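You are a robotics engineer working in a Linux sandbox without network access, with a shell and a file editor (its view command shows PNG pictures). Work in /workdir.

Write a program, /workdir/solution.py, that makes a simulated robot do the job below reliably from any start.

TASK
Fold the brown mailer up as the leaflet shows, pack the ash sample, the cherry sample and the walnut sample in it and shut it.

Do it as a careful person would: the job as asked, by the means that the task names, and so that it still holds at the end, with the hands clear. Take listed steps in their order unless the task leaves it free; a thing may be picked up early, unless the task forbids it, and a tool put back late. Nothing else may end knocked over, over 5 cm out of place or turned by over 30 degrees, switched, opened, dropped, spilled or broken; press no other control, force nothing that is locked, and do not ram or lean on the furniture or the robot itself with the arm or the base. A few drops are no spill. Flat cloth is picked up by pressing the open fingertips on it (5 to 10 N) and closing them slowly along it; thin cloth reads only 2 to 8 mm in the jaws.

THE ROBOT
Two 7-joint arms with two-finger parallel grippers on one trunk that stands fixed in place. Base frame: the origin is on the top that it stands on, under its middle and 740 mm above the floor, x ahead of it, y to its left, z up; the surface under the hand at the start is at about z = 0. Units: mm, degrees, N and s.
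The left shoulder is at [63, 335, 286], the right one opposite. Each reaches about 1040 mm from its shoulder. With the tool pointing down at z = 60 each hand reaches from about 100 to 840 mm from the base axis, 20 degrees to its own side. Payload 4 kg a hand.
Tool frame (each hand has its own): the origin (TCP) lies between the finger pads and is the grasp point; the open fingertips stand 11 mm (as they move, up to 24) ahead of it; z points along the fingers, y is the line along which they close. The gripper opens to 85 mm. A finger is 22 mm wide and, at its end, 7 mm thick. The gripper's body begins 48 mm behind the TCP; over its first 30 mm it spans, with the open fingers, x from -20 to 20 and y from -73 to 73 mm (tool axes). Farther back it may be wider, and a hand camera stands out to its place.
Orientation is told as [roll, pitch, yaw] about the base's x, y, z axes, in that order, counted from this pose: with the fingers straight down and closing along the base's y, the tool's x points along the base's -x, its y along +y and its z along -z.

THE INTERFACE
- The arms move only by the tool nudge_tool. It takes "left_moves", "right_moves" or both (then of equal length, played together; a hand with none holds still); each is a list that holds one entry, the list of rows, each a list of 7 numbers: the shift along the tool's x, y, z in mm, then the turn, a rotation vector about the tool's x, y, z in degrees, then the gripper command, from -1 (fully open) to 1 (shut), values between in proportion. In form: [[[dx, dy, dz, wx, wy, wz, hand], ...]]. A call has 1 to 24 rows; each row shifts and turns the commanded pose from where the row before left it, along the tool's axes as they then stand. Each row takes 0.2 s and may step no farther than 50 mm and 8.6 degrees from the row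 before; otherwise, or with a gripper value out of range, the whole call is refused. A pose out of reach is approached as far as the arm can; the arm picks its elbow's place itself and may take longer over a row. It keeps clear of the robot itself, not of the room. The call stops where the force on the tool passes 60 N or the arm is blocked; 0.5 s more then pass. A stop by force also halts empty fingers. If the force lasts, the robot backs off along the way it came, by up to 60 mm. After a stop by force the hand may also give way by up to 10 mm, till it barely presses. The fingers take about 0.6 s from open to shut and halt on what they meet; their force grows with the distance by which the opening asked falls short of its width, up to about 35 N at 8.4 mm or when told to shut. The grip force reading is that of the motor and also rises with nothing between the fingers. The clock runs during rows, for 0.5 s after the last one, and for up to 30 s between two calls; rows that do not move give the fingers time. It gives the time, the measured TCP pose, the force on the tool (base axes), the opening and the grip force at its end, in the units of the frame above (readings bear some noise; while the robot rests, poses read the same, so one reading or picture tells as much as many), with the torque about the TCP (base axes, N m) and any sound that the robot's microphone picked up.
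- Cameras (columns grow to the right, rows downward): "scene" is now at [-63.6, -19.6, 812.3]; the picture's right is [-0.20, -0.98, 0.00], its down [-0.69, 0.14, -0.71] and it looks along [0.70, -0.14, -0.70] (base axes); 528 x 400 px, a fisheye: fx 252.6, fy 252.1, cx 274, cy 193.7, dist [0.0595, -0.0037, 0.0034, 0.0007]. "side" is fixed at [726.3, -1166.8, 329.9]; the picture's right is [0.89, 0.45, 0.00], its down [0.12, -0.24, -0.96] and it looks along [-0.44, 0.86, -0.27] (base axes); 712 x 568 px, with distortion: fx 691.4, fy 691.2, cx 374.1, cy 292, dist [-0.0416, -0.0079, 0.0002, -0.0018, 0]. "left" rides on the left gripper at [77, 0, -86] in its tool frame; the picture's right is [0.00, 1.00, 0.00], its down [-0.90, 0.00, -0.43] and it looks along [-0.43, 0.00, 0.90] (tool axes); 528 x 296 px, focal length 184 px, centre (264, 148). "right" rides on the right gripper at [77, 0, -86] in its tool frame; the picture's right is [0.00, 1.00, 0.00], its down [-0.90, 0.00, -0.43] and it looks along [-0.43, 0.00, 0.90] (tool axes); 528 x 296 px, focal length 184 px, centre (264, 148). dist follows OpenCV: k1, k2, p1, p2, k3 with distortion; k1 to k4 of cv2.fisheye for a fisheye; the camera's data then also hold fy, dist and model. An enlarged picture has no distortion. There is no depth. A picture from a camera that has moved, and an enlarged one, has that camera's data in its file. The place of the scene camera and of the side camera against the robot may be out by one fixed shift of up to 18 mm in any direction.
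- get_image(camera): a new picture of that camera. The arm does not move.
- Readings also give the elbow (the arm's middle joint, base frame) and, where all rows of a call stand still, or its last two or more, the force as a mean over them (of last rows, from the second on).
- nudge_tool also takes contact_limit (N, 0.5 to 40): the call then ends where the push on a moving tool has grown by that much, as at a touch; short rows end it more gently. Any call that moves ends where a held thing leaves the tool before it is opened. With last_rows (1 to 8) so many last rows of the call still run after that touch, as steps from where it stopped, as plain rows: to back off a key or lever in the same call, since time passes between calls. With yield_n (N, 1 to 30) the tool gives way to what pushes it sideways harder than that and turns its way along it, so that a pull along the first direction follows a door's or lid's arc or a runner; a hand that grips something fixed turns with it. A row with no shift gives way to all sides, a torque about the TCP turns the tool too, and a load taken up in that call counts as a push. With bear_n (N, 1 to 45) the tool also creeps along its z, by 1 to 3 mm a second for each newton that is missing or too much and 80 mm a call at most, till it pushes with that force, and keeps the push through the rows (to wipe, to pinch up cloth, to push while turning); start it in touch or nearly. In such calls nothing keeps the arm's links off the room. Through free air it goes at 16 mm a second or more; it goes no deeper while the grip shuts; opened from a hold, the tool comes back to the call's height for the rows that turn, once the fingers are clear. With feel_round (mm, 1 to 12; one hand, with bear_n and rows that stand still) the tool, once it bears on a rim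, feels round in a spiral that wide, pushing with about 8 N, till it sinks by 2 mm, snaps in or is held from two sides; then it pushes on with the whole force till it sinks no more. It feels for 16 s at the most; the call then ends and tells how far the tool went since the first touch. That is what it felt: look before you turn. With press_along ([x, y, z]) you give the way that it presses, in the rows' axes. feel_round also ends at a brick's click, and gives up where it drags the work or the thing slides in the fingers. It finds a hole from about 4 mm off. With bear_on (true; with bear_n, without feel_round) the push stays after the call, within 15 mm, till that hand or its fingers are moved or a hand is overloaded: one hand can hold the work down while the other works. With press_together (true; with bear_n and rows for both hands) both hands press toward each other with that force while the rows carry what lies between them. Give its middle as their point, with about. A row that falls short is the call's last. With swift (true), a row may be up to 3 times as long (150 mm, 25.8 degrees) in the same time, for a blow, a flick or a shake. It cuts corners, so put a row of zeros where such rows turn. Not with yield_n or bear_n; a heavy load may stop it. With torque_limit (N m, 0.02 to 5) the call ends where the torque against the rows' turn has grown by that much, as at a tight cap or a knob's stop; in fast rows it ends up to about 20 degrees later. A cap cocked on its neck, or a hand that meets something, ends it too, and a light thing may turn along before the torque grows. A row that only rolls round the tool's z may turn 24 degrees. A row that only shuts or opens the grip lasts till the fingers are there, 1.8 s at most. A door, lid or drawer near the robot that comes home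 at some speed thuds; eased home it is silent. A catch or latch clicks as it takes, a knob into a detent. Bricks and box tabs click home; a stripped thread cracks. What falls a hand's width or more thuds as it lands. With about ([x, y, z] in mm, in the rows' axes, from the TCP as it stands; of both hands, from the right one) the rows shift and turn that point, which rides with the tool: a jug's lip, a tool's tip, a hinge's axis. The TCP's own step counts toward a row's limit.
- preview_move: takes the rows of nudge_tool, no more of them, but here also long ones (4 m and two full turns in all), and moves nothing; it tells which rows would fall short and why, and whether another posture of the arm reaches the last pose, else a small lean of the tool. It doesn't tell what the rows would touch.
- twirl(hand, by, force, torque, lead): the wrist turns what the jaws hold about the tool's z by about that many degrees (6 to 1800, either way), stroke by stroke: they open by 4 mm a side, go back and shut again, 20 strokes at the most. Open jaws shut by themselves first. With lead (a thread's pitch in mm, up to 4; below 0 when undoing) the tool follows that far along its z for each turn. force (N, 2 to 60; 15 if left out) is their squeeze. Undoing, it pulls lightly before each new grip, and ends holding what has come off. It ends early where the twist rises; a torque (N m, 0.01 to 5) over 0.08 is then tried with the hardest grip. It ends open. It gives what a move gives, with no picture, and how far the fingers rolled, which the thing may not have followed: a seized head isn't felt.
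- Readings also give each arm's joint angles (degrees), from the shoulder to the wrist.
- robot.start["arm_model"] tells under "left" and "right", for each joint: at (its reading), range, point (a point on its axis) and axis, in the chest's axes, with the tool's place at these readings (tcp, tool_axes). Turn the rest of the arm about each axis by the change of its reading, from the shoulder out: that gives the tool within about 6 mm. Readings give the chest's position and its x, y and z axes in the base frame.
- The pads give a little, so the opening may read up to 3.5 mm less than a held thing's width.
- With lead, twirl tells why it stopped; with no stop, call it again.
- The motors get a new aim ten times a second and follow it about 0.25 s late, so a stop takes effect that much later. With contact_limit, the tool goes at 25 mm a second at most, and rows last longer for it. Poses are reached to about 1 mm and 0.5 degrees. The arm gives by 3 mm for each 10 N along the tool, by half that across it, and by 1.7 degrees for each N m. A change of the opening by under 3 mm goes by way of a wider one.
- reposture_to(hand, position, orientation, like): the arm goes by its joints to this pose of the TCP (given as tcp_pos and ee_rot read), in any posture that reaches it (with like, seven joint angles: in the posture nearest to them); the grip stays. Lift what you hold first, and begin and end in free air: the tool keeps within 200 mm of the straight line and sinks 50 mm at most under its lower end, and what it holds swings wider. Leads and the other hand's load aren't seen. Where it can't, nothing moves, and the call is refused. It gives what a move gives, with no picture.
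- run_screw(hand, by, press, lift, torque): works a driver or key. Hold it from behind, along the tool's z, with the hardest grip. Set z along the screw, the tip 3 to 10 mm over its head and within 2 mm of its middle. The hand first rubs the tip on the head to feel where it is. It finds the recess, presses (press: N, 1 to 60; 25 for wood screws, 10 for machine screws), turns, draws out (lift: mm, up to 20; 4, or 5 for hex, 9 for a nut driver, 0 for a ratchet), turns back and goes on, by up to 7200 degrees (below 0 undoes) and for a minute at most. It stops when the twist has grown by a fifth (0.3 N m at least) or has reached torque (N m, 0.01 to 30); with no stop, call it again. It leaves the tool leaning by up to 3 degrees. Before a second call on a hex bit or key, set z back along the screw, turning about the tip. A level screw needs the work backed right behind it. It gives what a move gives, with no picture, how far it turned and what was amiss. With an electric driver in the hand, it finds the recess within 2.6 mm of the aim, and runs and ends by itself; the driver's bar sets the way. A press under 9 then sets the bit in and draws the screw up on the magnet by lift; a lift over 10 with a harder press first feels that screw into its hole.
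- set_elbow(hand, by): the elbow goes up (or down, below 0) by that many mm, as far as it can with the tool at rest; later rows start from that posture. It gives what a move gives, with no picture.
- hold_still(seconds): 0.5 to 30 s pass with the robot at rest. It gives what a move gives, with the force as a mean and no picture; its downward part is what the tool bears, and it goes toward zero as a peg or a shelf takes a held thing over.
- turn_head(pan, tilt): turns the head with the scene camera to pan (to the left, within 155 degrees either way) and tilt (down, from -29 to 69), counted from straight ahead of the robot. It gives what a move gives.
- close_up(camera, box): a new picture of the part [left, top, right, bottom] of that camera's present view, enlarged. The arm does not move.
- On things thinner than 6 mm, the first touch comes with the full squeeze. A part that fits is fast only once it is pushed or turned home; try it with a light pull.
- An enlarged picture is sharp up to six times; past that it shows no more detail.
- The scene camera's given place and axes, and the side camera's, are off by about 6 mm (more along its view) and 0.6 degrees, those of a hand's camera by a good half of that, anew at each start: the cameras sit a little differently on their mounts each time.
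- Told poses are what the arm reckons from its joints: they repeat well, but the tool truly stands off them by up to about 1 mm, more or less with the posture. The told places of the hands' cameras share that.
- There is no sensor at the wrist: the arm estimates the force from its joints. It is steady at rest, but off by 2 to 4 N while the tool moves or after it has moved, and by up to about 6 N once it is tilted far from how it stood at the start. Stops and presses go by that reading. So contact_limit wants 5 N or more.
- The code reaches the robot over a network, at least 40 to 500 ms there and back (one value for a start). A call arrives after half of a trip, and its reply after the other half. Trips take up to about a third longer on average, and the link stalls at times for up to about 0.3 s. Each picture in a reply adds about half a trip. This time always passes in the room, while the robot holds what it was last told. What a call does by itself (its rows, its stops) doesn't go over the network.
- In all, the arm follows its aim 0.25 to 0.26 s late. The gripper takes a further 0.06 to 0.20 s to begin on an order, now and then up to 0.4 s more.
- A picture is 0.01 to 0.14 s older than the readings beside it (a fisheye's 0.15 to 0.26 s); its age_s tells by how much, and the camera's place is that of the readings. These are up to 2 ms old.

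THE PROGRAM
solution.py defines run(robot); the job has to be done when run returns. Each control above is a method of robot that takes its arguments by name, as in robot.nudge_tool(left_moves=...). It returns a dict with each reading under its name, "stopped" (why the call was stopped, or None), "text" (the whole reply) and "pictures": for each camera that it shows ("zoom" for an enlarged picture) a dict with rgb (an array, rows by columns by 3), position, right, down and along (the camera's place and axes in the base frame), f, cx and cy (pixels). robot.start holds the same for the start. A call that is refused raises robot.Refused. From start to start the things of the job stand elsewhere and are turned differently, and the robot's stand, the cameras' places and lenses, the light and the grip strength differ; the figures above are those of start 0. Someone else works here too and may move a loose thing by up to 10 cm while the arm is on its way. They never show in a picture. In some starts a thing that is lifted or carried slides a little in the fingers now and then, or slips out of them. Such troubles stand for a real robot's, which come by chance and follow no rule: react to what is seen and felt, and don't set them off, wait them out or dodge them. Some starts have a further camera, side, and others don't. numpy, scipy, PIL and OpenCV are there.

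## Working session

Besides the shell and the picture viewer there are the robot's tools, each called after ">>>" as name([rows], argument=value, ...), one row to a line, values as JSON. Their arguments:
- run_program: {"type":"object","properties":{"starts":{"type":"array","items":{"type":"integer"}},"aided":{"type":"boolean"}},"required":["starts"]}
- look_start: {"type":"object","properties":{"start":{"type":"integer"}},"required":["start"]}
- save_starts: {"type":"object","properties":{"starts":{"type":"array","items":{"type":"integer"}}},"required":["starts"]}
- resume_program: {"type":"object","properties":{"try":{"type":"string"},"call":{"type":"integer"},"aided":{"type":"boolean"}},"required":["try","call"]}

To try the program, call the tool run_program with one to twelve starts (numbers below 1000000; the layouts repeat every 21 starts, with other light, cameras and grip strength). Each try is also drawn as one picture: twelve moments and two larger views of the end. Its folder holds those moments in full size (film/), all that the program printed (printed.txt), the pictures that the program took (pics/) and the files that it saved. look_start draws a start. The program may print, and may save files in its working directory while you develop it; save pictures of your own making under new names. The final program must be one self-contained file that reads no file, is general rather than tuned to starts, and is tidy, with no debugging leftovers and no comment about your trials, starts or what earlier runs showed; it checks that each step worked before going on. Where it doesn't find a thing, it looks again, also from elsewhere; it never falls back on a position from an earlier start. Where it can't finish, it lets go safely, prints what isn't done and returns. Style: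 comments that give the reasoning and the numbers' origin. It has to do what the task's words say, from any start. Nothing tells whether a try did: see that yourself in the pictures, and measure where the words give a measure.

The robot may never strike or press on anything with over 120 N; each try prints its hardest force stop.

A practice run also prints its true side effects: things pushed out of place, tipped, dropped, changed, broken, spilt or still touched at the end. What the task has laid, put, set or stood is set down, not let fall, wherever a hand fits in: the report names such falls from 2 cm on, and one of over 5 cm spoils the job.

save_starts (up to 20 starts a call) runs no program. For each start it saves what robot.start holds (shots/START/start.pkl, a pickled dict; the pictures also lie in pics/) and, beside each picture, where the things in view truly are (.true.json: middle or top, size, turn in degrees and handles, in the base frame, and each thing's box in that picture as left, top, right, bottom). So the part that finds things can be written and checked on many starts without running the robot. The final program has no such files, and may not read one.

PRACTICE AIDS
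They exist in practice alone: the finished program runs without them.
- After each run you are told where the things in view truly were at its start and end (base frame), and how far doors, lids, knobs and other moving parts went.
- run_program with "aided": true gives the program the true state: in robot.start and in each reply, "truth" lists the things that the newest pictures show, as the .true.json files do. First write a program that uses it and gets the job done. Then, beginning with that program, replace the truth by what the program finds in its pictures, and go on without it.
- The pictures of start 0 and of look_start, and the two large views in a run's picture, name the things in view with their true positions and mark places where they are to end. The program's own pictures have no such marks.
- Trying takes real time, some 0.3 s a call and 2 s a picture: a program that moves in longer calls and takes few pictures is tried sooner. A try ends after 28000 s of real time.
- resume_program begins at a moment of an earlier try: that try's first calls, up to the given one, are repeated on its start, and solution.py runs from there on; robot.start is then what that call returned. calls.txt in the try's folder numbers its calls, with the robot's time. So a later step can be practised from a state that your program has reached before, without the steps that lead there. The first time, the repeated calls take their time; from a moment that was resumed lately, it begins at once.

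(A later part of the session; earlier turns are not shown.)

```bash
cd /workdir && cat dev/g_fold.py dev/i_shut.py
```

```text
# ---------------------------------------------------------------- folding: walls, ears and sides

def scoop(rig, hand, crease, camera_side, start, radii, last, lean):
    """Raises a whole chain of panels with the open pad, from under its pried-up end."""
    def at(a, r, lean_now=None):
        return pad_at(crease.point + r * crease.way(a), crease.flat, camera_side,
                      lean - a / 4 if lean_now is None else lean_now, 50)

    def low(r, z):
        return pad_at(crease.point * [1, 1, 0] + r * crease.flat + z * UP, crease.flat, camera_side, lean, 50)

    rig.move({hand: [low(start + 15, 45), low(start + 10, 8)]})
    rig.move({hand: [low(radii[0], 8)] + [at(a, np.interp(a, (10, last), radii)) for a in np.linspace(10, last, 12)]},
             step=20, rest=5)
    return at


def front_wall(rig, B):
    U, V, hand = B.U, B.V, "left"
    lk = lambda t: rig.look(t, at=(0, 0, 60), half=200) #dev
    rig.expect(['front']) #dev
    hold_down(rig, "right", B(-75, 52, 3), tool(-U, V, 24), 70)
    rig.to(hand, B(120, -140, 100))
    at, top = pry(rig, hand, Crease(B(-70, -61.5, 1.5), -V), 68, -U, 80)
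    rig.move({hand: [at(25, top), at(75, top + 10)]})
    crease, R = Crease(B(55, -61.5, 1.5), -V), tool(-U, -V, 15)
    rig.move({hand: [(B(55, -150, 105), R, 0), crease.push(20, 82, R)]})
    sweep(rig, hand, crease, 52, 25, 146, R)
    lk('front') #dev
    rig.move({hand: [crease.push(a, 56, R) for a in range(135, 65, -13)] + [(B(55, -110, 130), R)]})
    lift_off(rig, "right", 100)
    lk('free') #dev


def back_wall(rig, B):
    U, V, hand = B.U, B.V, "right"
    lk = lambda t: rig.look(t, at=(0, 90, 100), half=260) #dev
    rig.expect(['back','lid','tuck',('wing',1),('wing',-1)],angles={'front':90,('front ear',1):-22,('front ear',-1):-22}) #dev
    rig.to(hand, B(-70, 290, 110))
    hold_down(rig, "left", B(-50, -20, 3), tool(-V, -V, 9), 110)
    at, top = pry(rig, hand, Crease(B(-55, 250.4, 1.5), V), 61, -U, 70, squeeze=7)
    rig.move({hand: [at(30, top), at(80, top)]})
    crease = Crease(B(-60, 61.5, 1.5), V)
    at = scoop(rig, hand, crease, -U, 250, (212, 200), 85, 45)

    def R(a):
        return tool(-U, V, 55 - max(a - 30, 0) / 12)

    rig.move({hand: [at(70, 215), at(55, 245), at(42, 285, 45), crease.push(22, 285, R(0)), crease.push(12, 200, R(0))]})
    rig.move({hand: [crease.push(18, 110, R(0)), crease.push(32, 62, R(0))]}, step=25)
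    crease = Crease(B(-70, 61.5, 1.5), V)
    sweep(rig, hand, crease, 52, 42, 151, R)
    lk('back') #dev
    rig.move({hand: [crease.push(a, 55, R(a)) for a in range(135, 55, -13)] + [crease.push(15, 170, R(0))]})
    rig.expect(angles={'back':84,'lid':-39,'tuck':26,('back ear',1):-31,('back ear',-1):-31}) #dev
    lk('free') #dev


def ear(rig, hand, B, side, end):
    out, inward = side * B.U, -end * B.V
    lk = lambda t: rig.look(t, at=(side * 110, 0, 60), half=190) #dev
    name = ("back ear" if end > 0 else "front ear", side); rig.expect([name]) #dev
    crease = Crease(B(side * 100, end * 62.3, 32), out, inward)

    def R(a):
        slant = np.interp(a, (50, 150), (5, 38 if end > 0 else 17))
        way = out * cos(slant) + inward * sin(slant)
        roll = 0 if end > 0 else np.interp(a, (20, 110), (0, 90))
        return tool(turn(UP, -side * roll) @ way, way, np.interp(a, (100, 150), (44, 36)))

    def fork(a, r):
        across = R(0)[:, 1] * np.sign(R(0)[:, 1] @ inward)
        return crease.point + r * crease.way(a) + (max(a, 0) / 7 - 15) * UP + 23 * across - ahead(50) * R(0)[:, 2], R(0), 50

    def outside(pose, far, up=0):
        return (pose[0] + far * out + up * UP, *pose[1:])

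    rig.move({hand: [outside(fork(-47, 56), 75, 30), outside(fork(-47, 56), 40), fork(-47, 56)]})
    rig.move({hand: [fork(a, 46) for a in range(-30, 61, 15)]}, rest=5)
    rig.move({hand: [fork(35, 48), outside(fork(20, 48), 50), outside(crease.push(0, 48, R(0)), 45), crease.push(0, 48, R(0))]})
    lk('behind') #dev
    at = sweep(rig, hand, crease, 44, 10, 154, R, sink=14)
    lk('ear') #dev
    rig.move({hand: [at(a) for a in range(140, 70, -13)] + [outside(at(75), 85, 20)]})
    rig.expect(angles={name: 90}) #dev
    lk('free') #dev


def on_side(raised, curled, reach):
    """(inward, up) of the point on the inner wall's outer face that lies `reach` from its crease,
    while the outer wall is `raised` and the two creases of the top are `curled` in all."""
    parts = ((69.2, raised), (7.2, raised + curled / 2), (reach, raised + curled), (1.5, raised + curled - 90))
    return vec(0, 1.5) + sum(length * vec(-cos(a), sin(a)) for length, a in parts)


def side_wall(rig, hand, B, side):
    out, camera_side = side * B.U, -B.V
    lk = lambda t: rig.look(t, at=(side * 110, 0, 60), half=170) #dev
    rig.expect([(n,side) for n in('outer','top','inner')]) #dev
    if hand in rig.busy:    # still astride the ears from a try before
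        lift_off(rig, hand, 60)
    at, top = pry(rig, hand, Crease(B(side * 175.8, 0, 1.5), out), 69, camera_side, 72, squeeze=8)
    rig.move({hand: [at(32, top), at(90, top)]})
    lk('pried') #dev

    def outer(point, lean, opening=50):
        return pad_at(B(side * (103 - point[0]), 0, point[1]), out, camera_side, lean, opening)

    def inner(point, lean, opening=50):
        return outer(point - opening * vec(cos(lean), sin(lean)), lean, opening)

    rig.move({hand: [outer((-165, 45), 30), outer((-150, 14), 34)]})
    curl = [outer(on_side(raised, 40 + .73 * raised, 31), 36 - raised / 4) for raised in np.linspace(10, 76, 9)]
    rig.move({hand: [outer((-112, 14), 36)] + curl}, step=20, rest=10)
    lk('scooped') #dev
    rig.move({hand: curl[:2:-1] + [outer((-85, 80), 20), outer((-85, 135), 20), inner((-115, 145), 25), inner((-100, 84), 38)]})
    lk('outside') #dev
    rig.move({hand: [inner(on_side(raised, raised + 10, 31), 42) for raised in range(25, 76, 10)]}, step=15)
    lk('up') #dev
    for way in ([(82, 92, 49), (90, 100, 46)], [(90, 115, 44), (90, 130, 43), (90, 145, 41)]):
        poses = []
        for raised, curled, height in way:
            low = vec(-1.5 - height * cos(raised), height)
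            across = on_side(raised, curled, 31) - low
            poses.append(outer(low, heading(across), np.linalg.norm(across)))
        rig.move({hand: poses}, step=10, swing=5)
        lk(f'roll{curled}'); rig.say('roll', [hand]) #dev
    rig.busy.add(hand)
    rig.expect(angles={(n,side):90 for n in('outer','top','inner')}) #dev


def lock_side(rig, hand, B, side):
    def lk(t): rig.say(t+' g%.0f'%rig.now[hand+'_gripper_force'],[hand]); rig.look(t,at=(side*90,0,60),half=150) #dev
    rig.expect([(n,side) for n in('outer','top','inner','front ear','back ear')]) #dev
    heard = rig.heard

    def astride(z, inner, outer=104.5, lean=28, v=-22):
        R = tool(-B.V, B.V, lean)
        return B(side * (inner + outer) / 2, v, z + 11 * sin(lean)) - ahead(outer - inner) * R[:, 2], R, outer - inner

    def bear(z, shift, inner, outer, force, drag):
        before = rig.heard
        for _ in range(8):
            F = rig.force(hand)
            if rig.heard > before or F[2] > force - 2.5 or np.linalg.norm(rig.pose(hand)[0] - rig.aim[hand][0]) > 30:
                break
            z -= min((force - F[2]) / 2.5, 6)
            shift += np.clip((side * F @ B.U - drag) / 4, -3, 3)
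            try:
                rig.move({hand: [astride(z, inner + shift, outer + shift)]}, step=3, rest=2)
            except Trouble:    # stopped by its own force: this push has gone far enough
                break
            lk('bear z%.0f s%.0f' % (z, shift)) #dev
        return z, shift

    rig.move({hand: [astride(42, 68.5, lean=6, v=-3), astride(36, 63.5), astride(16, 62.5)]}, step=6, swing=4)
    rig.move({hand: [astride(15, 68), astride(14, 80), astride(13, 90), astride(12, 101, 101), astride(6, 101, 101)]}, step=2, rest=3)
    lk('pinch') #dev
    for attempt, opening in enumerate((0, 0, 7, 0, 8.5, 0)):
        if attempt % 2 == 0 and rig.heard == heard:
            rig.move({hand: [astride(4, 88, 102), astride(3, 76), astride(2, 71, 99)]}, step=2, rest=2)
            z, shift = bear(2, 0, 71, 99, 33, 12)
            rig.call("hold_still", seconds=2)
            lk('set') #dev
        if rig.heard > heard:
            break
        rig.move({hand: [astride(10, 91, 107)] + [astride(10, 99 - opening / 2, 99 + opening / 2)] * 4}, step=4, rest=2)
        lk('air') #dev
        z, shift = bear(8, 0, 99 - opening / 2, 99 + opening / 2, min(45 + 3 * attempt, 53), 0)
    rig.move({hand: [astride(z, 90 + shift, 106 + shift)]}, rest=4)
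    lk('opened') #dev
    bear(z, shift, 90, 106, 46, 4)
    rig.call("hold_still", seconds=6)
    lk('seated') #dev
    rig.move({hand: [astride(14, 89.5), astride(30, 91, 106, 15, 0)]}, step=5, swing=4)
    lk('eased') #dev
    if rig.heard == heard:
        raise Trouble("the tabs of a side wall did not click home")


def slide(rig, hand, B, goal):
    """Slides the box to the goal by what the hand has hold of."""
    p, R = rig.aim[hand]
    frames = [Frame(B.c + k * (goal.c - B.c), B.yaw + k * wrap(goal.yaw - B.yaw)) for k in np.linspace(0, 1, 7)[1:]]
    rig.expect(list(PANELS)) #dev
    rig.move({hand: [(F.out(B.local(p)) + UP, F.M @ B.M.T @ R) for F in frames]}, step=16, swing=4)
    rig.expect(box=goal); rig.expect() #dev


# ---------------------------------------------------------------- packing and shutting

def gripping(P, camera_side):
    """The pose that has the fingertips at P while they stand 48 apart, as upright as the reach allows."""
    R = reaching("right", P, camera_side)[1]
    return P - ahead(48) * R[:, 2], R


def lengthwise(sample, like=toward(-30)):
    return max((sample.U, -sample.U), key=lambda d: d @ like)


def grasp(rig, p, R):
    """Comes down the last 35 mm and shuts. True if a sample's width is then in the fingers."""
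    rig.move({"right": [(p + 35 * UP, R, 61)]})
    if not rig.to("right", p, step=10, contact_limit=9):
        rig.grip("right", 0)
        rig.carrying = 43 < rig.width("right") < 51
    rig.say('gripped', ['right']) #dev
    if not rig.carrying:
        rig.to("right", rig.aim["right"][0], opening=61, rest=3)
    return rig.carrying


def put_down(rig, place, camera_side, depth, height):
    """Lowers the sample from that height till it touches, and lets go. Returns False, with the
    sample raised again, if it touches higher up than on another sample."""
    p, R = gripping(place + (16 - depth) * UP, camera_side)
    rig.move({"right": [(p + height * UP, R)]}, step=30)
    rig.to("right", p - 2 * UP, step=10, contact_limit=8)
    rig.say('down', ['right']) #dev
    if rig.pose("right")[0][2] > p[2] + 22:
        rig.to("right", p + height * UP)
        return False
    rig.carrying = False
    rig.to("right", rig.aim["right"][0] + UP / 2, opening=53, rest=3)
    return True


def push_aside(rig, B, side, start, goal):
    R = rig.aim["right"][1]

    def tips(u, z):
        return tips_at(B(side * u, 5, z), R)

    rig.move({"right": [(rig.aim["right"][0] + 24 * UP, R), tips(start - 36, 32), tips(start - 36, 32), tips(start - 36, 12.5)]}, step=12)
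    rig.move({"right": [tips(goal - 24 - 6.7, 12.5), tips(goal - 36, 14)]}, step=6)


def anchor(rig, hand, B, side):
    """Holds the box by pressing on the outer corner of a side wall's ridge, clear of the lid."""
    out = side * B.U
    R = tool(-B.V, out, 35)
    p = B(side * 104, -18, 72) - TIP * R[:, 2]
    rig.move({hand: [(p + 50 * out + 60 * UP, R, 0), (p - 12 * R[:, 2], R)]})
    rig.to(hand, p, step=4)
    rig.press(hand, 25, -unit(UP + out / 5))
    rig.say('anchor', [hand]) #dev


def by_the_wall(B, side, opening):
    """The pose that pinches a side wall near the front, leant away from the lid."""
    R = tool(-B.V, -B.V, 17)
    return B(side * 99.4, -28, 44) - ahead(16) * R[:, 2], R, opening


def take_wall(rig, hand, B, side):
    p, R, w = by_the_wall(B, side, 40)
    rig.move({hand: [(p - 70 * R[:, 2], R, w), (p, R)]}, step=25)
    rig.grip(hand, 0)
    rig.busy.add(hand)
    rig.say('wall', [hand]) #dev


def leave_wall(rig, hand):
    rig.grip(hand, 34)
    rig.by(hand, -85 * rig.aim[hand][1][:, 2])
    rig.busy.discard(hand)


def lid_crease(B):
    return Crease(B(0, 67.5, 70.5), B.V)


def twist(rig, hand, at, path):
    """Pinches a flap and turns it through the path; `at` gives the pose for (depth, *a path's entry)."""
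    rig.move({hand: [(*at(-45, *path[0]), 60), at(-10, *path[0]), at(30, *path[0])]}, step=30)
    rig.grip(hand, 0)
    rig.say('pinched', [hand]); rig.look('pinched', at=(0, 100, 130), half=200) #dev
    for a, b in zip(path, path[1:]):
        rig.move({hand: [at(30, *angles) for angles in np.linspace(a, b, 8)[1:]]}, step=20, rest=4)
        rig.say('twisted', [hand]); rig.look('twisted', at=(0, 100, 130), half=200) #dev
    rig.grip(hand, 45)
    rig.move({hand: [at(-25, *path[-1])]})


def start_wing(rig, hand, B, side, lid):
    crease = lid_crease(B)
    rig.expect([('wing', side)]) #dev

    def at(depth, lid, bend):
        up, wing = crease.way(lid), side * B.U * cos(bend) + crease.way(lid + 90) * sin(bend)
        x, z = wing * cos(24) - up * sin(24), -up * cos(24) - wing * sin(24)
        return crease.point + side * 91.3 * B.U + 98 * up + 44 * wing + (depth - TIP) * z, np.column_stack([x, np.cross(z, x), z])

    twist(rig, hand, at, [(lid, 0), (min(lid, 56), 100), (min(lid, 56), 62)])


def wing(rig, hand, B, side, lid, share):
    holder = HANDS[hand == "left"]
    grip, axes = B.local(rig.aim[holder][0]), B.M.T @ rig.aim[holder][1]
    lk = lambda t: (rig.say(t), rig.look(t, at=(side * 60, 70, 130), half=170)) #dev
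    rig.expect([('wing', side)]) #dev

    def frame(slant):
        yaw = B.yaw + side * share * (slant - 40)
        return Frame(B(side * 91.3, 67.5) - turn(UP, yaw) @ vec(side * 91.3, 67.5, 0), yaw)

    def at(lid, bend, slant):
        F = frame(slant)
        out, crease = side * F.U, lid_crease(F)
        across = out * cos(slant) - F.V * sin(slant)
        way = out * sin(slant) + F.V * cos(slant)
        R = tool(way, way, 42)
        aside, forward = 45 * vec(cos(bend), sin(bend)) + 1.5 * vec(sin(bend), -cos(bend))
        opening = (forward + 1.5) / sin(slant)
        behind = crease.point + 70 * crease.way(lid) - 1.5 * crease.way(lid + 90) + (91.3 + aside - opening * cos(slant)) * out
        return behind + opening / 2 * across - R @ vec(-10, 0, ahead(opening)), R, opening

    def play(steps, **options):
        ways = {hand: [at(*step) for step in steps]}
        if share:
            ways[holder] = [(frame(step[2]).out(grip), frame(step[2]).M @ axes) for step in steps]
        rig.move(ways, **options)
        rig.expect(box=frame(steps[-1][2])) #dev

    first, out = at(lid - 14, 48, 40), side * B.U
    rig.move({hand: [(first[0] + 85 * out + 90 * UP, *first[1:]), (first[0] + 70 * out, *first[1:]), first]})
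    lk('under') #dev
    rig.expect([('wing', side), 'lid', 'tuck']) #dev
    play([(a, 48, 40) for a in np.linspace(lid - 14, 90, 6)[1:]], step=16)
    lk('up') #dev
    rig.expect([('wing', side), 'lid'], angles={'lid': 5}) #dev
    roll = [(90, bend, slant) for bend, slant in ((65, 45), (78, 50), (90, 55), (105, 62), (120, 70), (137, 79), (153, 88))]
    play(roll, step=10, swing=4)
    lk('rolled') #dev
    rig.call("hold_still", seconds=9)
    play(roll[-2:1:-1] + [(90, 72, 47), (70, 65, 45), (50, 55, 45)], step=14, swing=5)
    rig.expect(angles={'lid': -10, ('wing', side): 90}) #dev
    rig.by(hand, 90 * side * frame(45).U + 20 * UP)
    if share:
        rig.by(hand, 60 * UP)
    lk('free') #dev
    return frame(45)


def bend_tuck(rig, hand, B, lid, tuck):
    crease = lid_crease(B)
    rig.expect(['tuck', 'lid', ('wing', 1), ('wing', -1)]) #dev

    def at(depth, lid, tuck):
        return (crease.point - 15 * B.U + 119.6 * crease.way(lid) + (61 - depth + TIP) * crease.way(lid + tuck),
                tool(-B.U, -B.V, lid + tuck - 90))

    twist(rig, hand, at, [(lid, tuck), (30, 102), (55, 58)])
    rig.expect(angles={'tuck': 56}) #dev


def shut_lid(rig, hand, B, lid):
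    crease = Crease(lid_crease(B).point - 15 * B.U, B.V)
    lk = lambda t: (rig.say(t, [hand]), rig.look(t, at=(0, 20, 100), half=170)) #dev
    rig.expect(['tuck', 'lid', ('wing', 1), ('wing', -1)]) #dev

    def behind(lid, radius):
        return crease.point + radius * crease.way(lid) - 1.5 * crease.way(lid + 90)

    def on_tuck(lid, tuck):
        return crease.point + 119.6 * crease.way(lid) + 44 * crease.way(lid + tuck) - 1.5 * crease.way(lid + tuck + 90)

    def push(lid, tuck, opening=85):
        return pad_at(on_tuck(lid, tuck), -B.V, -B.U, 0, opening)

    def span(lid, front):
        across = behind(lid, 62) - front
        return pad_at(front, -B.V, -B.U, np.degrees(np.arctan2(across[2], across @ B.V)), np.linalg.norm(across))

    first = push(lid - 14, 53)
    rig.move({hand: [(rig.aim[hand][0] + 20 * UP, *first[1:]), (first[0] + 80 * UP, *first[1:]), first]})
    lk('behind') #dev
    rig.move({hand: [push(a, np.interp(a, (60, 120), (53, 64))) for a in np.linspace(lid - 14, 120, 8)[1:]]}, step=22)
    lk('forward') #dev
    rig.move({hand: [push(129, 76), push(136, 90, 80), span(142, on_tuck(142, 102))]}, step=7, swing=3)
    lk('curled') #dev
    rig.move({hand: [span(149, on_tuck(149, 104))]}, step=4, swing=3)
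    lk('entering') #dev
    rig.move({hand: [span(157, on_tuck(157, 100))]}, step=4, swing=3)
    lk('entered') #dev
    rig.move({hand: [span(a, B(-15, -58, 77)) for a in (164, 170)]}, step=4, swing=3)
    lk('in') #dev
    rig.move({hand: [pad_at(behind(a, 62), B.V, -B.U, lean, 85) for a, lean in ((170, -4), (182, 2))]}, step=4, swing=3)
    lk('pressed') #dev
    rig.call("hold_still", seconds=9)
    rig.by(hand, 30 * UP, step=10)
    rig.by(hand, 100 * UP)
    lk('shut') #dev
```

```bash
cd /workdir && cat dev/j_see.py
```

```text
# ---------------------------------------------------------------- seeing

# Colours are told against the grey table, which cancels a camera's cast and gain:
# log(red / green), log(green / blue) and log brightness, read off pictures of the things.
TINTS = {"table": (0, 0, 0), "card": (.19, .28, -.25), "ash": (.10, .20, .24), "cherry": (.61, .36, -.45),
         "walnut": (.36, .20, -.89), "floor": (.27, -.03, -.2), "black": (0, 0, -1.4)}
# Inside the box the light is dim and brown.
BOXED_TINTS = {"card": (.24, .33, -1), "ash": (.135, .245, -.45), "cherry": (.63, .375, -1),
               "walnut": (.35, .20, -1.2), "label": (.03, .05, -.3)}
WOODS = ("ash", "cherry", "walnut")
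TINT_SPREAD = vec(.06, .05, .35)    # shadows change the brightness, hardly the hue


def robot_spheres(rig):
    """(x, y, z, radius) of spheres that cover both arms, to know what they hide."""
    spheres = []
    for hand in HANDS:
        (p, R), y, tip = rig.pose(hand), rig.width(hand) / 2, ahead(np.clip(rig.width(hand), 0, 85))
        parts = [(0, side * far, z, r) for side in (1, -1) for far, z, r in
                 ((y + 5, tip - 8, 16), (y + 7, tip - 28, 17), (y + 20, tip - 50, 22), (y / 2 + 25, -65, 26))]
        parts += [(0, 0, z, 50) for z in range(-95, -300, -35)] + [(66, 0, -90, 32), (56, 0, -168, 48)]
        spheres += [(*p + R @ part[:3], part[3]) for part in parts]
        chain = [SHOULDER[hand] * [1, 1, 0], SHOULDER[hand], vec(*rig.now[hand + "_elbow"]), p - WRIST_TO_TCP * R[:, 2]]
        spheres += [(*c, 64) for a, b in zip(chain, chain[1:]) for c in np.linspace(a, b, 10)]
    return np.array(spheres)


class Table:
    """The free part of the table: from its front edge to the leaflet's foot, and along to its end."""
    front = -272    # the right arm's foot stands at this edge

    def __init__(self, leaflet=400, end=1100):    # ample, until they have been seen
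        self.leaflet, self.end = leaflet, end

    def holds(self, P):
        return (P @ BACK > self.front) & (P @ BACK < self.leaflet) & (P @ ALONG < self.end) & (P @ ALONG > 0)


def table_grid(back, along):
    return back[:, None, None] * BACK + along[None, :, None] * ALONG


def survey_table(views):
    """Finds the table's end where its grey stops, and the leaflet's
    foot as the best long straight step up in brightness."""
    along = np.arange(600, 1100, 4.)
    grey = np.percentile(sum(view.evidence("table", table_grid(np.arange(-220, 0, 4.), along)) for view in views), 75, axis=0) > 0
    end = along[np.cumsum(np.where(grey, 1, -.5) * grey.cumsum().clip(0, 1)).argmax()]    # the blank may cover the first stretch

    back, along, best = np.arange(140, 340, 2.), np.arange(140, 760, 6.), (0, 0)
    for slant in np.arange(-.15, .15, .01):
        grid, rise = table_grid(back, along) + slant * (along - 450)[:, None] * BACK, 0
        for view in views:
            pixels = view.pixels(grid)
            bright, plain = view.read(view.tint[..., 2], pixels), view.read(view.seen * (view.field("card") < 0), pixels) > .99
            rise = np.maximum(rise, np.clip(bright[4:] - bright[:-4], 0, .2) * plain[4:] * plain[:-4])
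        row = np.convolve(rise.mean(1), [1, 1, 1], "same").argmax()
        best = max(best, (rise[row].mean(), back[row + 2] - abs(slant) * 200))
    return Table(best[1] if best[0] > .07 else 400, end)


class View:
    """A picture without distortion. `fix` mends the camera's told place: a shift (mm) and a
    turn (degrees), both in the axes of its mount."""

    def __init__(self, picture, camera, mount, spheres, fixes, table):
        self.camera, self.mount, self.fixes = camera, mount, fixes
        self.told = vec(*picture["position"]), np.array([picture[k] for k in ("right", "down", "along")])
        self.f, self.middle = picture["f"], vec(picture["cx"] - .5, picture["cy"] - .5)
        logs = np.log(cv2.GaussianBlur(picture["rgb"].astype(np.float32), (0, 0), .7) + 4)
        self.size = logs.shape[1::-1]

        position, axes = self.place()
        pixels = np.dstack(np.meshgrid(*[np.arange(1.5, n, 4) for n in self.size]))
        rays = np.dstack([(pixels - self.middle) / self.f, np.ones(pixels.shape[:2])]) @ axes
        rays /= np.linalg.norm(rays, axis=2, keepdims=True)
        to = spheres[:, :3] - position
        beyond = (to ** 2).sum(1) - spheres[:, 3] ** 2
        seen = ~(rays @ to[beyond > 0].T > np.sqrt(beyond[beyond > 0])).any(2)
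        self.seen = cv2.resize(seen.astype(np.float32), self.size, interpolation=cv2.INTER_NEAREST)

        # Of all that shows where the table must be, the table is the least warm in hue.
        ground = position - rays * position[2] / np.minimum(rays[..., 2:], -.01)
        self.over_table = cv2.resize(table.holds(ground).astype(np.float32), self.size)
        near = cv2.resize(logs, seen.shape[::-1], interpolation=cv2.INTER_AREA)
        near = near[seen & table.holds(ground) & (ground @ BACK < 230) & (near.mean(2) > np.median(near) - .6)]
        self.usable = len(near) > 100
        if self.usable:
            warmth = near[:, 0] - near[:, 2]
            logs -= np.median(near[warmth < np.percentile(warmth, 8) + .14], axis=0)
        self.tint = np.dstack([logs[..., 0] - logs[..., 1], logs[..., 1] - logs[..., 2], logs.mean(2)])
        self.tints, self.fields = TINTS, {}

    def place(self, fix=None):
        fix = self.fixes[self.camera] if fix is None else fix
        return self.told[0] + self.mount @ fix[:3], self.told[1] @ Rotation.from_rotvec(self.mount @ fix[3:], degrees=True).as_matrix().T

    def pixels(self, P, fix=None):
        position, axes = self.place(fix)
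        d = (P - position) @ axes.T
        return self.middle + self.f * d[..., :2] / np.maximum(d[..., 2:], 5)

    def field(self, stuff):
        """From -1 to 1: how much each pixel looks like that stuff."""
        if stuff not in self.fields:
            if stuff == "card":    # yellowness alone: it holds in shadow, and the pink floor has none
                share = np.clip((.3 * self.tint[..., 0] + self.tint[..., 1]) / .3, 0, 1)
            else:
                odds = {k: np.exp(-np.linalg.norm((self.tint - tint) / TINT_SPREAD, axis=2)) for k, tint in self.tints.items()}
                share = odds[stuff] / sum(odds.values())
            if stuff in WOODS:
                share = cv2.morphologyEx(share, cv2.MORPH_OPEN, np.ones((3, 3)))
                filled = np.zeros(share.shape, np.uint8)    # the white label is part of the sample
                for blob in cv2.findContours((share > .5).astype(np.uint8), cv2.RETR_EXTERNAL, cv2.CHAIN_APPROX_SIMPLE)[0]:
                    hull = cv2.convexHull(blob)
                    if cv2.contourArea(blob) > .45 * cv2.contourArea(hull):
                        cv2.fillConvexPoly(filled, hull, 1)
                share = np.maximum(share, cv2.blur(filled.astype(np.float32), (3, 3)))
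            self.fields[stuff] = (2 * share - 1).astype(np.float32)
        return self.fields[stuff]

    def read(self, image, pixels):
        return cv2.remap(image, pixels.astype(np.float32), None, cv2.INTER_LINEAR, borderValue=0)

    def trusted(self, stuff):
        """The field, but 0 behind the arms. Off the table there is other card and wood
        (pallets, the leaflet's pictures), so there it only tells where the stuff is not."""
        return np.minimum(self.field(stuff), self.over_table) * self.seen

    def evidence(self, stuff, P):
        return self.read(self.trusted(stuff), self.pixels(P))


def silhouette(slabs, to_pixels, size):
    """A slab is (R, t, the outline of its middle plane, half its thickness)."""
    mask = np.zeros(size[::-1], np.uint8)
    for R, t, outline, half in slabs:
        for z in (-half, 0, half):
            corners = np.clip(to_pixels(t + (outline + z * UP) @ R.T), -2000, 2000)
            cv2.fillPoly(mask, [np.round(corners * 8).astype(np.int32)], 1, shift=3)
    return mask


def search(views, stuff, shape, middle, reach, yaws, size, z, grid):
    """The frame within reach at which the shape best fills the stuff, seen from above on the
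    plane z, and the share of the evidence that agrees. `size` bounds the shape's radius."""
    n, m = int(size / grid) + 4, int(reach / grid)
    steps = grid * np.arange(-n - m, n + m + 1)
    P = np.dstack([*np.meshgrid(middle[0] + steps, middle[1] + steps), np.full((len(steps),) * 2, z)])
    maps, best = [view.evidence(stuff, P) for view in views], (-np.inf, Frame(middle, 0), 0)
    for yaw in yaws if views else ():
        slabs, score, forms = shape(Frame(middle, yaw)), 0, []
        for view, evidence in zip(views, maps):
            C = view.place()[0]
            mask = silhouette(slabs, lambda Q: n + (C + (Q - C) * (z - C[2]) / np.minimum(Q[:, 2:] - C[2], -20) - middle)[:, :2] / grid, (2 * n + 1,) * 2)
            forms.append(2 * mask.astype(np.float32) - cv2.dilate(mask, np.ones((7, 7))))    # with a rim that counts against
            score = score + cv2.matchTemplate(evidence, forms[-1], cv2.TM_CCORR)
        j, i = np.unravel_index(score.argmax(), score.shape)
        if score[j, i] > best[0]:
            most = sum((abs(form) * (evidence[j:j + 2 * n + 1, i:i + 2 * n + 1] != 0)).sum() for form, evidence in zip(forms, maps))
            best = score[j, i], Frame(middle[:2] + grid * vec(i - m, j - m), yaw), score[j, i] / max(most, abs(forms[0]).sum() / 3)
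    return best[1:]


def rim(slabs):
    """Points along all the slabs' edges: (slab, point, the edge's outward normal) in the slab's own axes."""
    parts = []
    for k, (_, _, outline, _) in enumerate(slabs):
        ahead_of = np.roll(outline, -1, 0)
        sense = np.sign(np.cross(outline, ahead_of)[:, 2].sum())
        for a, b in zip(outline, ahead_of):
            count = int(np.linalg.norm(b - a) / 7)
            parts += [(k, *a + (b - a) * (i + .5) / count, *sense * unit(np.cross(b - a, UP))) for i in range(count)]
    parts = np.array(parts)
    return parts[:, 0].astype(int), parts[:, 1:4], parts[:, 4:]


def edges(view, stuff, slabs, which, points, normals, span):
    """Finds where the stuff ends, up to `span` mm from the model's outline in that view.
    Returns the model's points (slab, local place), the pixels found, their normals and mm a pixel."""
    R, t, half = (np.array([slab[k] for slab in slabs])[which] for k in (0, 1, 3))

    def world(local):
        return t + np.einsum("nij,nj->ni", R, local)

    eye = np.einsum("nji,nj->ni", R, view.place()[0] - world(points))
    # Where the cut edge faces the camera, the outline runs along the slab's far face.
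    points = points - (half * np.sign(eye[:, 2]) * np.sign((eye * normals).sum(1)))[:, None] * UP
    at = view.pixels(world(points))
    along, out = (view.pixels(world(points + d)) - at for d in (np.cross(UP, normals), normals))
    across = along[:, ::-1] * [1, -1] / (np.linalg.norm(along, axis=1, keepdims=True) + 1e-9)
    across *= np.sign((across * out).sum(1))[:, None]
    scale = np.linalg.norm(eye, axis=1) / view.f
    steps = np.linspace(-1, 1, 41)[None] * (span / scale + 2.5)[:, None]
    lines = at[:, None] + steps[..., None] * across[:, None]
    inside = view.read(silhouette(slabs, view.pixels, view.size).astype(np.float32), lines)
    keep = (view.read(view.seen, lines).min(1) > .99) & ((inside * (steps > 1.8)).max(1) < .5)
    fall = sum(sign * view.read(view.field(stuff), lines - sign * 1.3 * across[:, None]) for sign in (1, -1))
    peak = (fall * np.exp(-np.linspace(-.7, .7, 41) ** 2)).argmax(1)
    rows = np.arange(len(peak))
    mass = np.clip(fall - .5 * fall[rows, peak, None], 0, None) * (abs(steps - steps[rows, peak, None]) < 2.5) + 1e-9
    offset = (mass * steps).sum(1) / mass.sum(1)
    found = keep & (fall[rows, peak] > .6) & (peak % 40 > 0)
    return (which[found], points[found], (at + offset[:, None] * across)[found], across[found], scale[found]), keep.sum()


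def fit(views, stuff, shape, start, weight, spans, fixes=lambda x, view: None):
    """Least squares of the model's outline on the edges seen. `shape` makes slabs of the numbers,
    which are believed to be `start` with the information matrix `weight`.
    Returns them, their covariance, and the share and count of outline points that agree."""
    x, outline = start.copy(), rim(shape(start))
    if not views:
        return x, np.linalg.inv(weight), 0, 0
    for span in spans:
        for view in views:
            if fixes(x, view) is not None:
                view.fixes[view.camera] = fixes(x, view)
        matches, expected = zip(*[edges(view, stuff, shape(x), *outline, span) for view in views])
        # A pixel's third, and a millimetre for the model. Neighbours err alike: 1 in 6 counts.
        noise = np.concatenate([np.hypot(m[4] / 3, 1) for m in matches])

        def misses(x):
            R, t = (np.array([slab[k] for slab in shape(x)]) for k in (0, 1))
            return np.concatenate([((view.pixels(t[k] + np.einsum("nij,nj->ni", R[k], local), fixes(x, view)) - pixels) * across).sum(1) * scale
                                   for view, (k, local, pixels, across, scale) in zip(views, matches)]) / noise

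        miss = misses(x)
        slope = [(misses(x + .05 * step) - miss) / .05 for step in np.eye(len(x))]
        # Blur makes the stuff look a little larger or smaller all round: one more unknown a view.
        owner, scale = np.repeat(range(len(views)), [len(m[0]) for m in matches]), np.concatenate([m[4] for m in matches])
        slope = np.column_stack(slope + [(owner == k) * scale / noise for k in range(len(views))])
        prior, pull = block_diag(weight, np.eye(len(views)) / .7 ** 2), np.r_[weight @ (start - x), np.zeros(len(views))]
        change = np.zeros(len(prior))
        for width in np.geomspace(span, 1 + span / 6, 5):
            trusted = slope.T / (1 + ((miss + slope @ change) / width) ** 2) ** 2 / 6
            covariance = np.linalg.inv(prior + trusted @ slope)
            change = covariance @ (pull - trusted @ miss)
        x = x + change[:len(x)]
    agree = (abs(miss + slope @ change) < 2).sum()
    return x, covariance[:len(x), :len(x)], agree / max(sum(expected), 1), agree


def mailer_slabs(frame, angles):
    return [(R, t, PANELS[name][3], 1.5) for name, (R, t) in folded(frame, angles).items()]


SAMPLE = vec((45, 24, 8), (-45, 24, 8), (-45, -24, 8), (45, -24, 8))    # 90 by 48 by 16


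def sample_slabs(frame, floor=0):
    return [(frame.M, frame.c + floor * UP, SAMPLE, 8)]


def corners(slabs):
    return np.vstack([t + outline @ R.T for R, t, outline, _ in slabs])


def agreement(views, stuff, slabs):
    """How much of the stuff the slabs cover, less what else they cover, in square mm."""
    total, middle = 0, corners(slabs[:1]).mean(0)
    for view in views:
        covered = (silhouette(slabs, view.pixels, view.size) * view.trusted(stuff)).sum()
        total += covered * (np.linalg.norm(view.place()[0] - middle) / view.f) ** 2
    return total


def locate(views, name, middle, reach, floor=0, grid=2):
    """A sample that lies flat at that height within reach of the middle, or None. Its wood tells
    which it is; against the table, its whole outline then tells exactly where."""
    S, sure = search(views, name, lambda F: sample_slabs(F, floor), middle, reach, range(0, 180, 6), 55, floor + 16, grid)
    x, _, share, _ = fit(views, name if floor else "card", lambda x: sample_slabs(Frame(x, x[2]), floor),
                         np.r_[S.c[:2], S.yaw], np.diag(vec(6, 6, 10) ** -2), (7, 4, 2.5))
    print('    locate', name, 'sure %.2f share %.2f' % (sure, share)) #dev
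    return (Frame(x, x[2]) if share > .5 else S) if sure > .45 else None


CAMERAS = ("scene", *HANDS)
SIDE = ("outer", "top", "inner")


class Eyes:
    """What is known of the mailer, the samples, the table and the cameras themselves."""

    def __init__(self, rig):
        self.rig, self.B, self.angles, self.samples, self.table = rig, None, {}, {}, Table()
        # The cameras' mends, and their information matrix: the errors that the interface gives.
        self.fixes = {camera: np.zeros(6) for camera in CAMERAS}
        self.known = np.diag(np.repeat([12, .7, 3.5, .4, 3.5, .4], 3) ** -2.)
        rig.call("turn_head", pan=-38, tilt=55)
        self.lenses = {"scene": rig.call("get_image", camera="scene")["pictures"]["scene"],
                       **{hand: rig.robot.start["pictures"][hand] for hand in HANDS}}
        self.homes = {camera: self.mount(camera) for camera in CAMERAS}

    def mount(self, camera):
        return self.rig.pose(camera) if camera in HANDS else (np.zeros(3), np.eye(3))

    def window(self, camera, points):
        """The part of the camera's picture that holds the points."""
        lens, (p0, R0), (p, R) = self.lenses[camera], self.homes[camera], self.mount(camera)
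        d = (p0 + (points - p) @ R @ R0.T - lens["position"]) @ np.array([lens[k] for k in ("right", "down", "along")]).T
        slope, size = d[:, :2] / np.maximum(d[:, 2:], 1), np.array(lens["rgb"].shape[1::-1])
        if lens.get("model") == "fisheye":
            r = np.linalg.norm(slope, axis=1, keepdims=True)
            slope *= np.arctan(r) * (1 + lens["dist"][0] * np.arctan(r) ** 2) / r
        pixels = np.clip(vec(lens["cx"], lens["cy"]) + lens["f"] * slope, 0, size)
        low, high = np.floor(pixels.min(0)), np.ceil(pixels.max(0))
        return [int(n) for n in (*low, *high)] if (high - low).min() > 24 else None

    def view(self, camera, points=None, margin=0):
        """A list of one picture, enlarged to the points and a margin round them if they are given;
        it is empty if that camera cannot show them."""
        if points is None:
            picture = self.rig.call("get_image", camera=camera)["pictures"][camera]
        else:
            box = self.window(camera, np.vstack([points + margin * toward(a) for a in range(0, 360, 45)]))
            if box is None:
                return []
            picture = self.rig.call("close_up", camera=camera, box=box)["pictures"]["zoom"]
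        self.rig.keep(camera, picture) #dev
        view = View(picture, camera, self.mount(camera)[1], robot_spheres(self.rig), self.fixes, self.table)
        return [view] if view.usable else []

    def views(self, points, margin):
        return self.view("scene", points, margin) + self.view("left") + self.view("right")

    def blank(self, guess=None):
        """Finds the flat blank. Being large and well known, it also tells how the cameras truly sit."""
        def shape(F):
            return mailer_slabs(F, {})

        views = self.views(corners(shape(guess)), 45) if guess else self.views(st(0, 440)[None], 450)
        fixes = np.array([self.fixes[camera] for camera in CAMERAS])
        start, shifted = guess, fixes.copy()
        if guess is None:
            start, _ = search(views, "card", shape, st(0, 440), 250, range(0, 360, 5), 340, 3, 6)
            if self.B is None and len(views) == 3:    # the scene camera may be 3 cm out at first
                by_scene, start = (search(some, "card", shape, start.c, 40, start.yaw + np.arange(-6, 7, 2), 340, 3, 4)[0]
                                   for some in (views[:1], views[1:]))
                shifted[0, :3] += start.c - by_scene.c
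        x, covariance, share, count = fit(views, "card", lambda x: shape(Frame(x, x[2])), np.r_[start.c[:2], start.yaw, shifted.ravel()],
                                          block_diag(np.eye(3) / 20 ** 2, self.known), (14, 8, 4, 3),
                                          lambda x, view: x[3:].reshape(3, 6)[CAMERAS.index(view.camera)])
        self.report = share, count, np.sqrt(np.diag(covariance)[:3]) #dev
        if share < .65 or count < 100:    # a true fit has nine tenths of some 300 points
            self.fixes.update(zip(CAMERAS, fixes))
            return self.blank() if guess else None
        self.fixes.update(zip(CAMERAS, x[3:].reshape(3, 6)))
        self.B, self.known = Frame(x, x[2]), np.linalg.inv(covariance[3:, 3:])
        return self.B

    def settle(self, views, B, angles, changed):
        """Fits the mailer's place and the angles of its free panels; returns the agreement too."""
        locked = any(name[0] == "top" and angle > 60 for name, angle in angles.items())
        held = ("front", "back") if locked else ()
        loose = [name for name, angle in angles.items()
                 if name not in held and name[0] not in SIDE and not (name[0].endswith("ear") and angle > 45)]
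        spread = np.r_[8, 8, 4, [8 if name in changed else 2.5 for name in loose]]

        def parts(x):
            return Frame(x, x[2]), {**angles, **dict(zip(loose, x[3:]))}

        x, covariance, share, count = fit(views, "card", lambda x: mailer_slabs(*parts(x)), np.r_[B.c[:2], B.yaw, [angles[name] for name in loose]],
                                 np.diag(spread ** -2.), (14, 12, 7, 4, 3))
        self.report = share, count, np.sqrt(np.diag(covariance)[:3]) #dev
        return share * (count > 60), *parts(x)

    def mailer(self, guess=None, changed=None):
        """Finds the mailer near the guess, or None. `changed` holds the angles that the last step
        should have left; self.angles then tells those that it did leave."""
        guess, changed, before = guess or self.B, changed or {}, self.angles
        hoped = {**before, **changed}
        points = corners(mailer_slabs(guess, hoped) + mailer_slabs(guess, before))
        views = self.views(points, 45)
        share, B, _ = self.settle(views, guess, hoped, {})
        if share < .6:    # it has been moved, or the step went wrong
            views = self.view("scene", points, 150) + views
            far = [view for view in views if view.place()[0][2] > 280]
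            starts = [(F, angles) for angles in (hoped, before) for F in
                      (guess, search(far, "card", lambda F: mailer_slabs(F, angles), guess.c, 130, guess.yaw + np.arange(-40, 41, 4), 400, 40, 5)[0])]
            B = max((self.settle(views, F, angles, {}) for F, angles in starts), key=lambda result: result[0])[1]
        # How far did the step get, as a whole and then panel by panel? A panel that the outline
        # does not show counts as done: 600 square mm, a sixth of an ear, must speak against it.
        angles = hoped
        for names in [changed] + [[name] for name in changed]:
            options = {k: {**angles, **{name: before.get(name, 0) * (1 - k) + changed[name] * k for name in names}}
                       for k in np.arange(0, 1.25, .1)}
            angles = options[max(options, key=lambda k: agreement(views, "card", mailer_slabs(B, options[k])) - 600 * abs(1 - k) ** .5)]
        share, B, angles = self.settle(views, B, angles, changed)
        if share < .5:
            return None
        self.B, self.angles = B, angles
        return B

    def sample(self, name, reach):
        """Looks closely for a sample near where it was last seen."""
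        middle = self.samples[name].c
        S = locate(self.view("right", middle[None], reach + 50), name, middle, reach)
        self.samples[name] = S or self.samples[name]
        return S

    def seek(self, name):
        """Looks for a sample all over the table, then closely at the likeliest place."""
        views = self.view("right") + self.view("scene", st(0, 600)[None], 300)
        self.samples[name], _ = search(views, name, sample_slabs, st(0, 600), 380, range(0, 180, 15), 55, 16, 5)
        return self.sample(name, 30)

    def contents(self):
        """{name: place} of the samples that lie in the open box, seen from above it."""
        opening = self.B.out([(u, v, 70) for u, v in ((-93, -63), (93, -63), (93, 63), (-93, 63))])
        views = self.view("right", opening, 25)
        for view in views:
            view.tints, view.tint = BOXED_TINTS, cv2.GaussianBlur(view.tint, (0, 0), 1.5)
            view.over_table = cv2.fillConvexPoly(np.zeros_like(view.seen), view.pixels(opening).astype(np.int32), 1)
        return {name: S for name in WOODS if (S := locate(views, name, self.B.c, 80, 3))}
```

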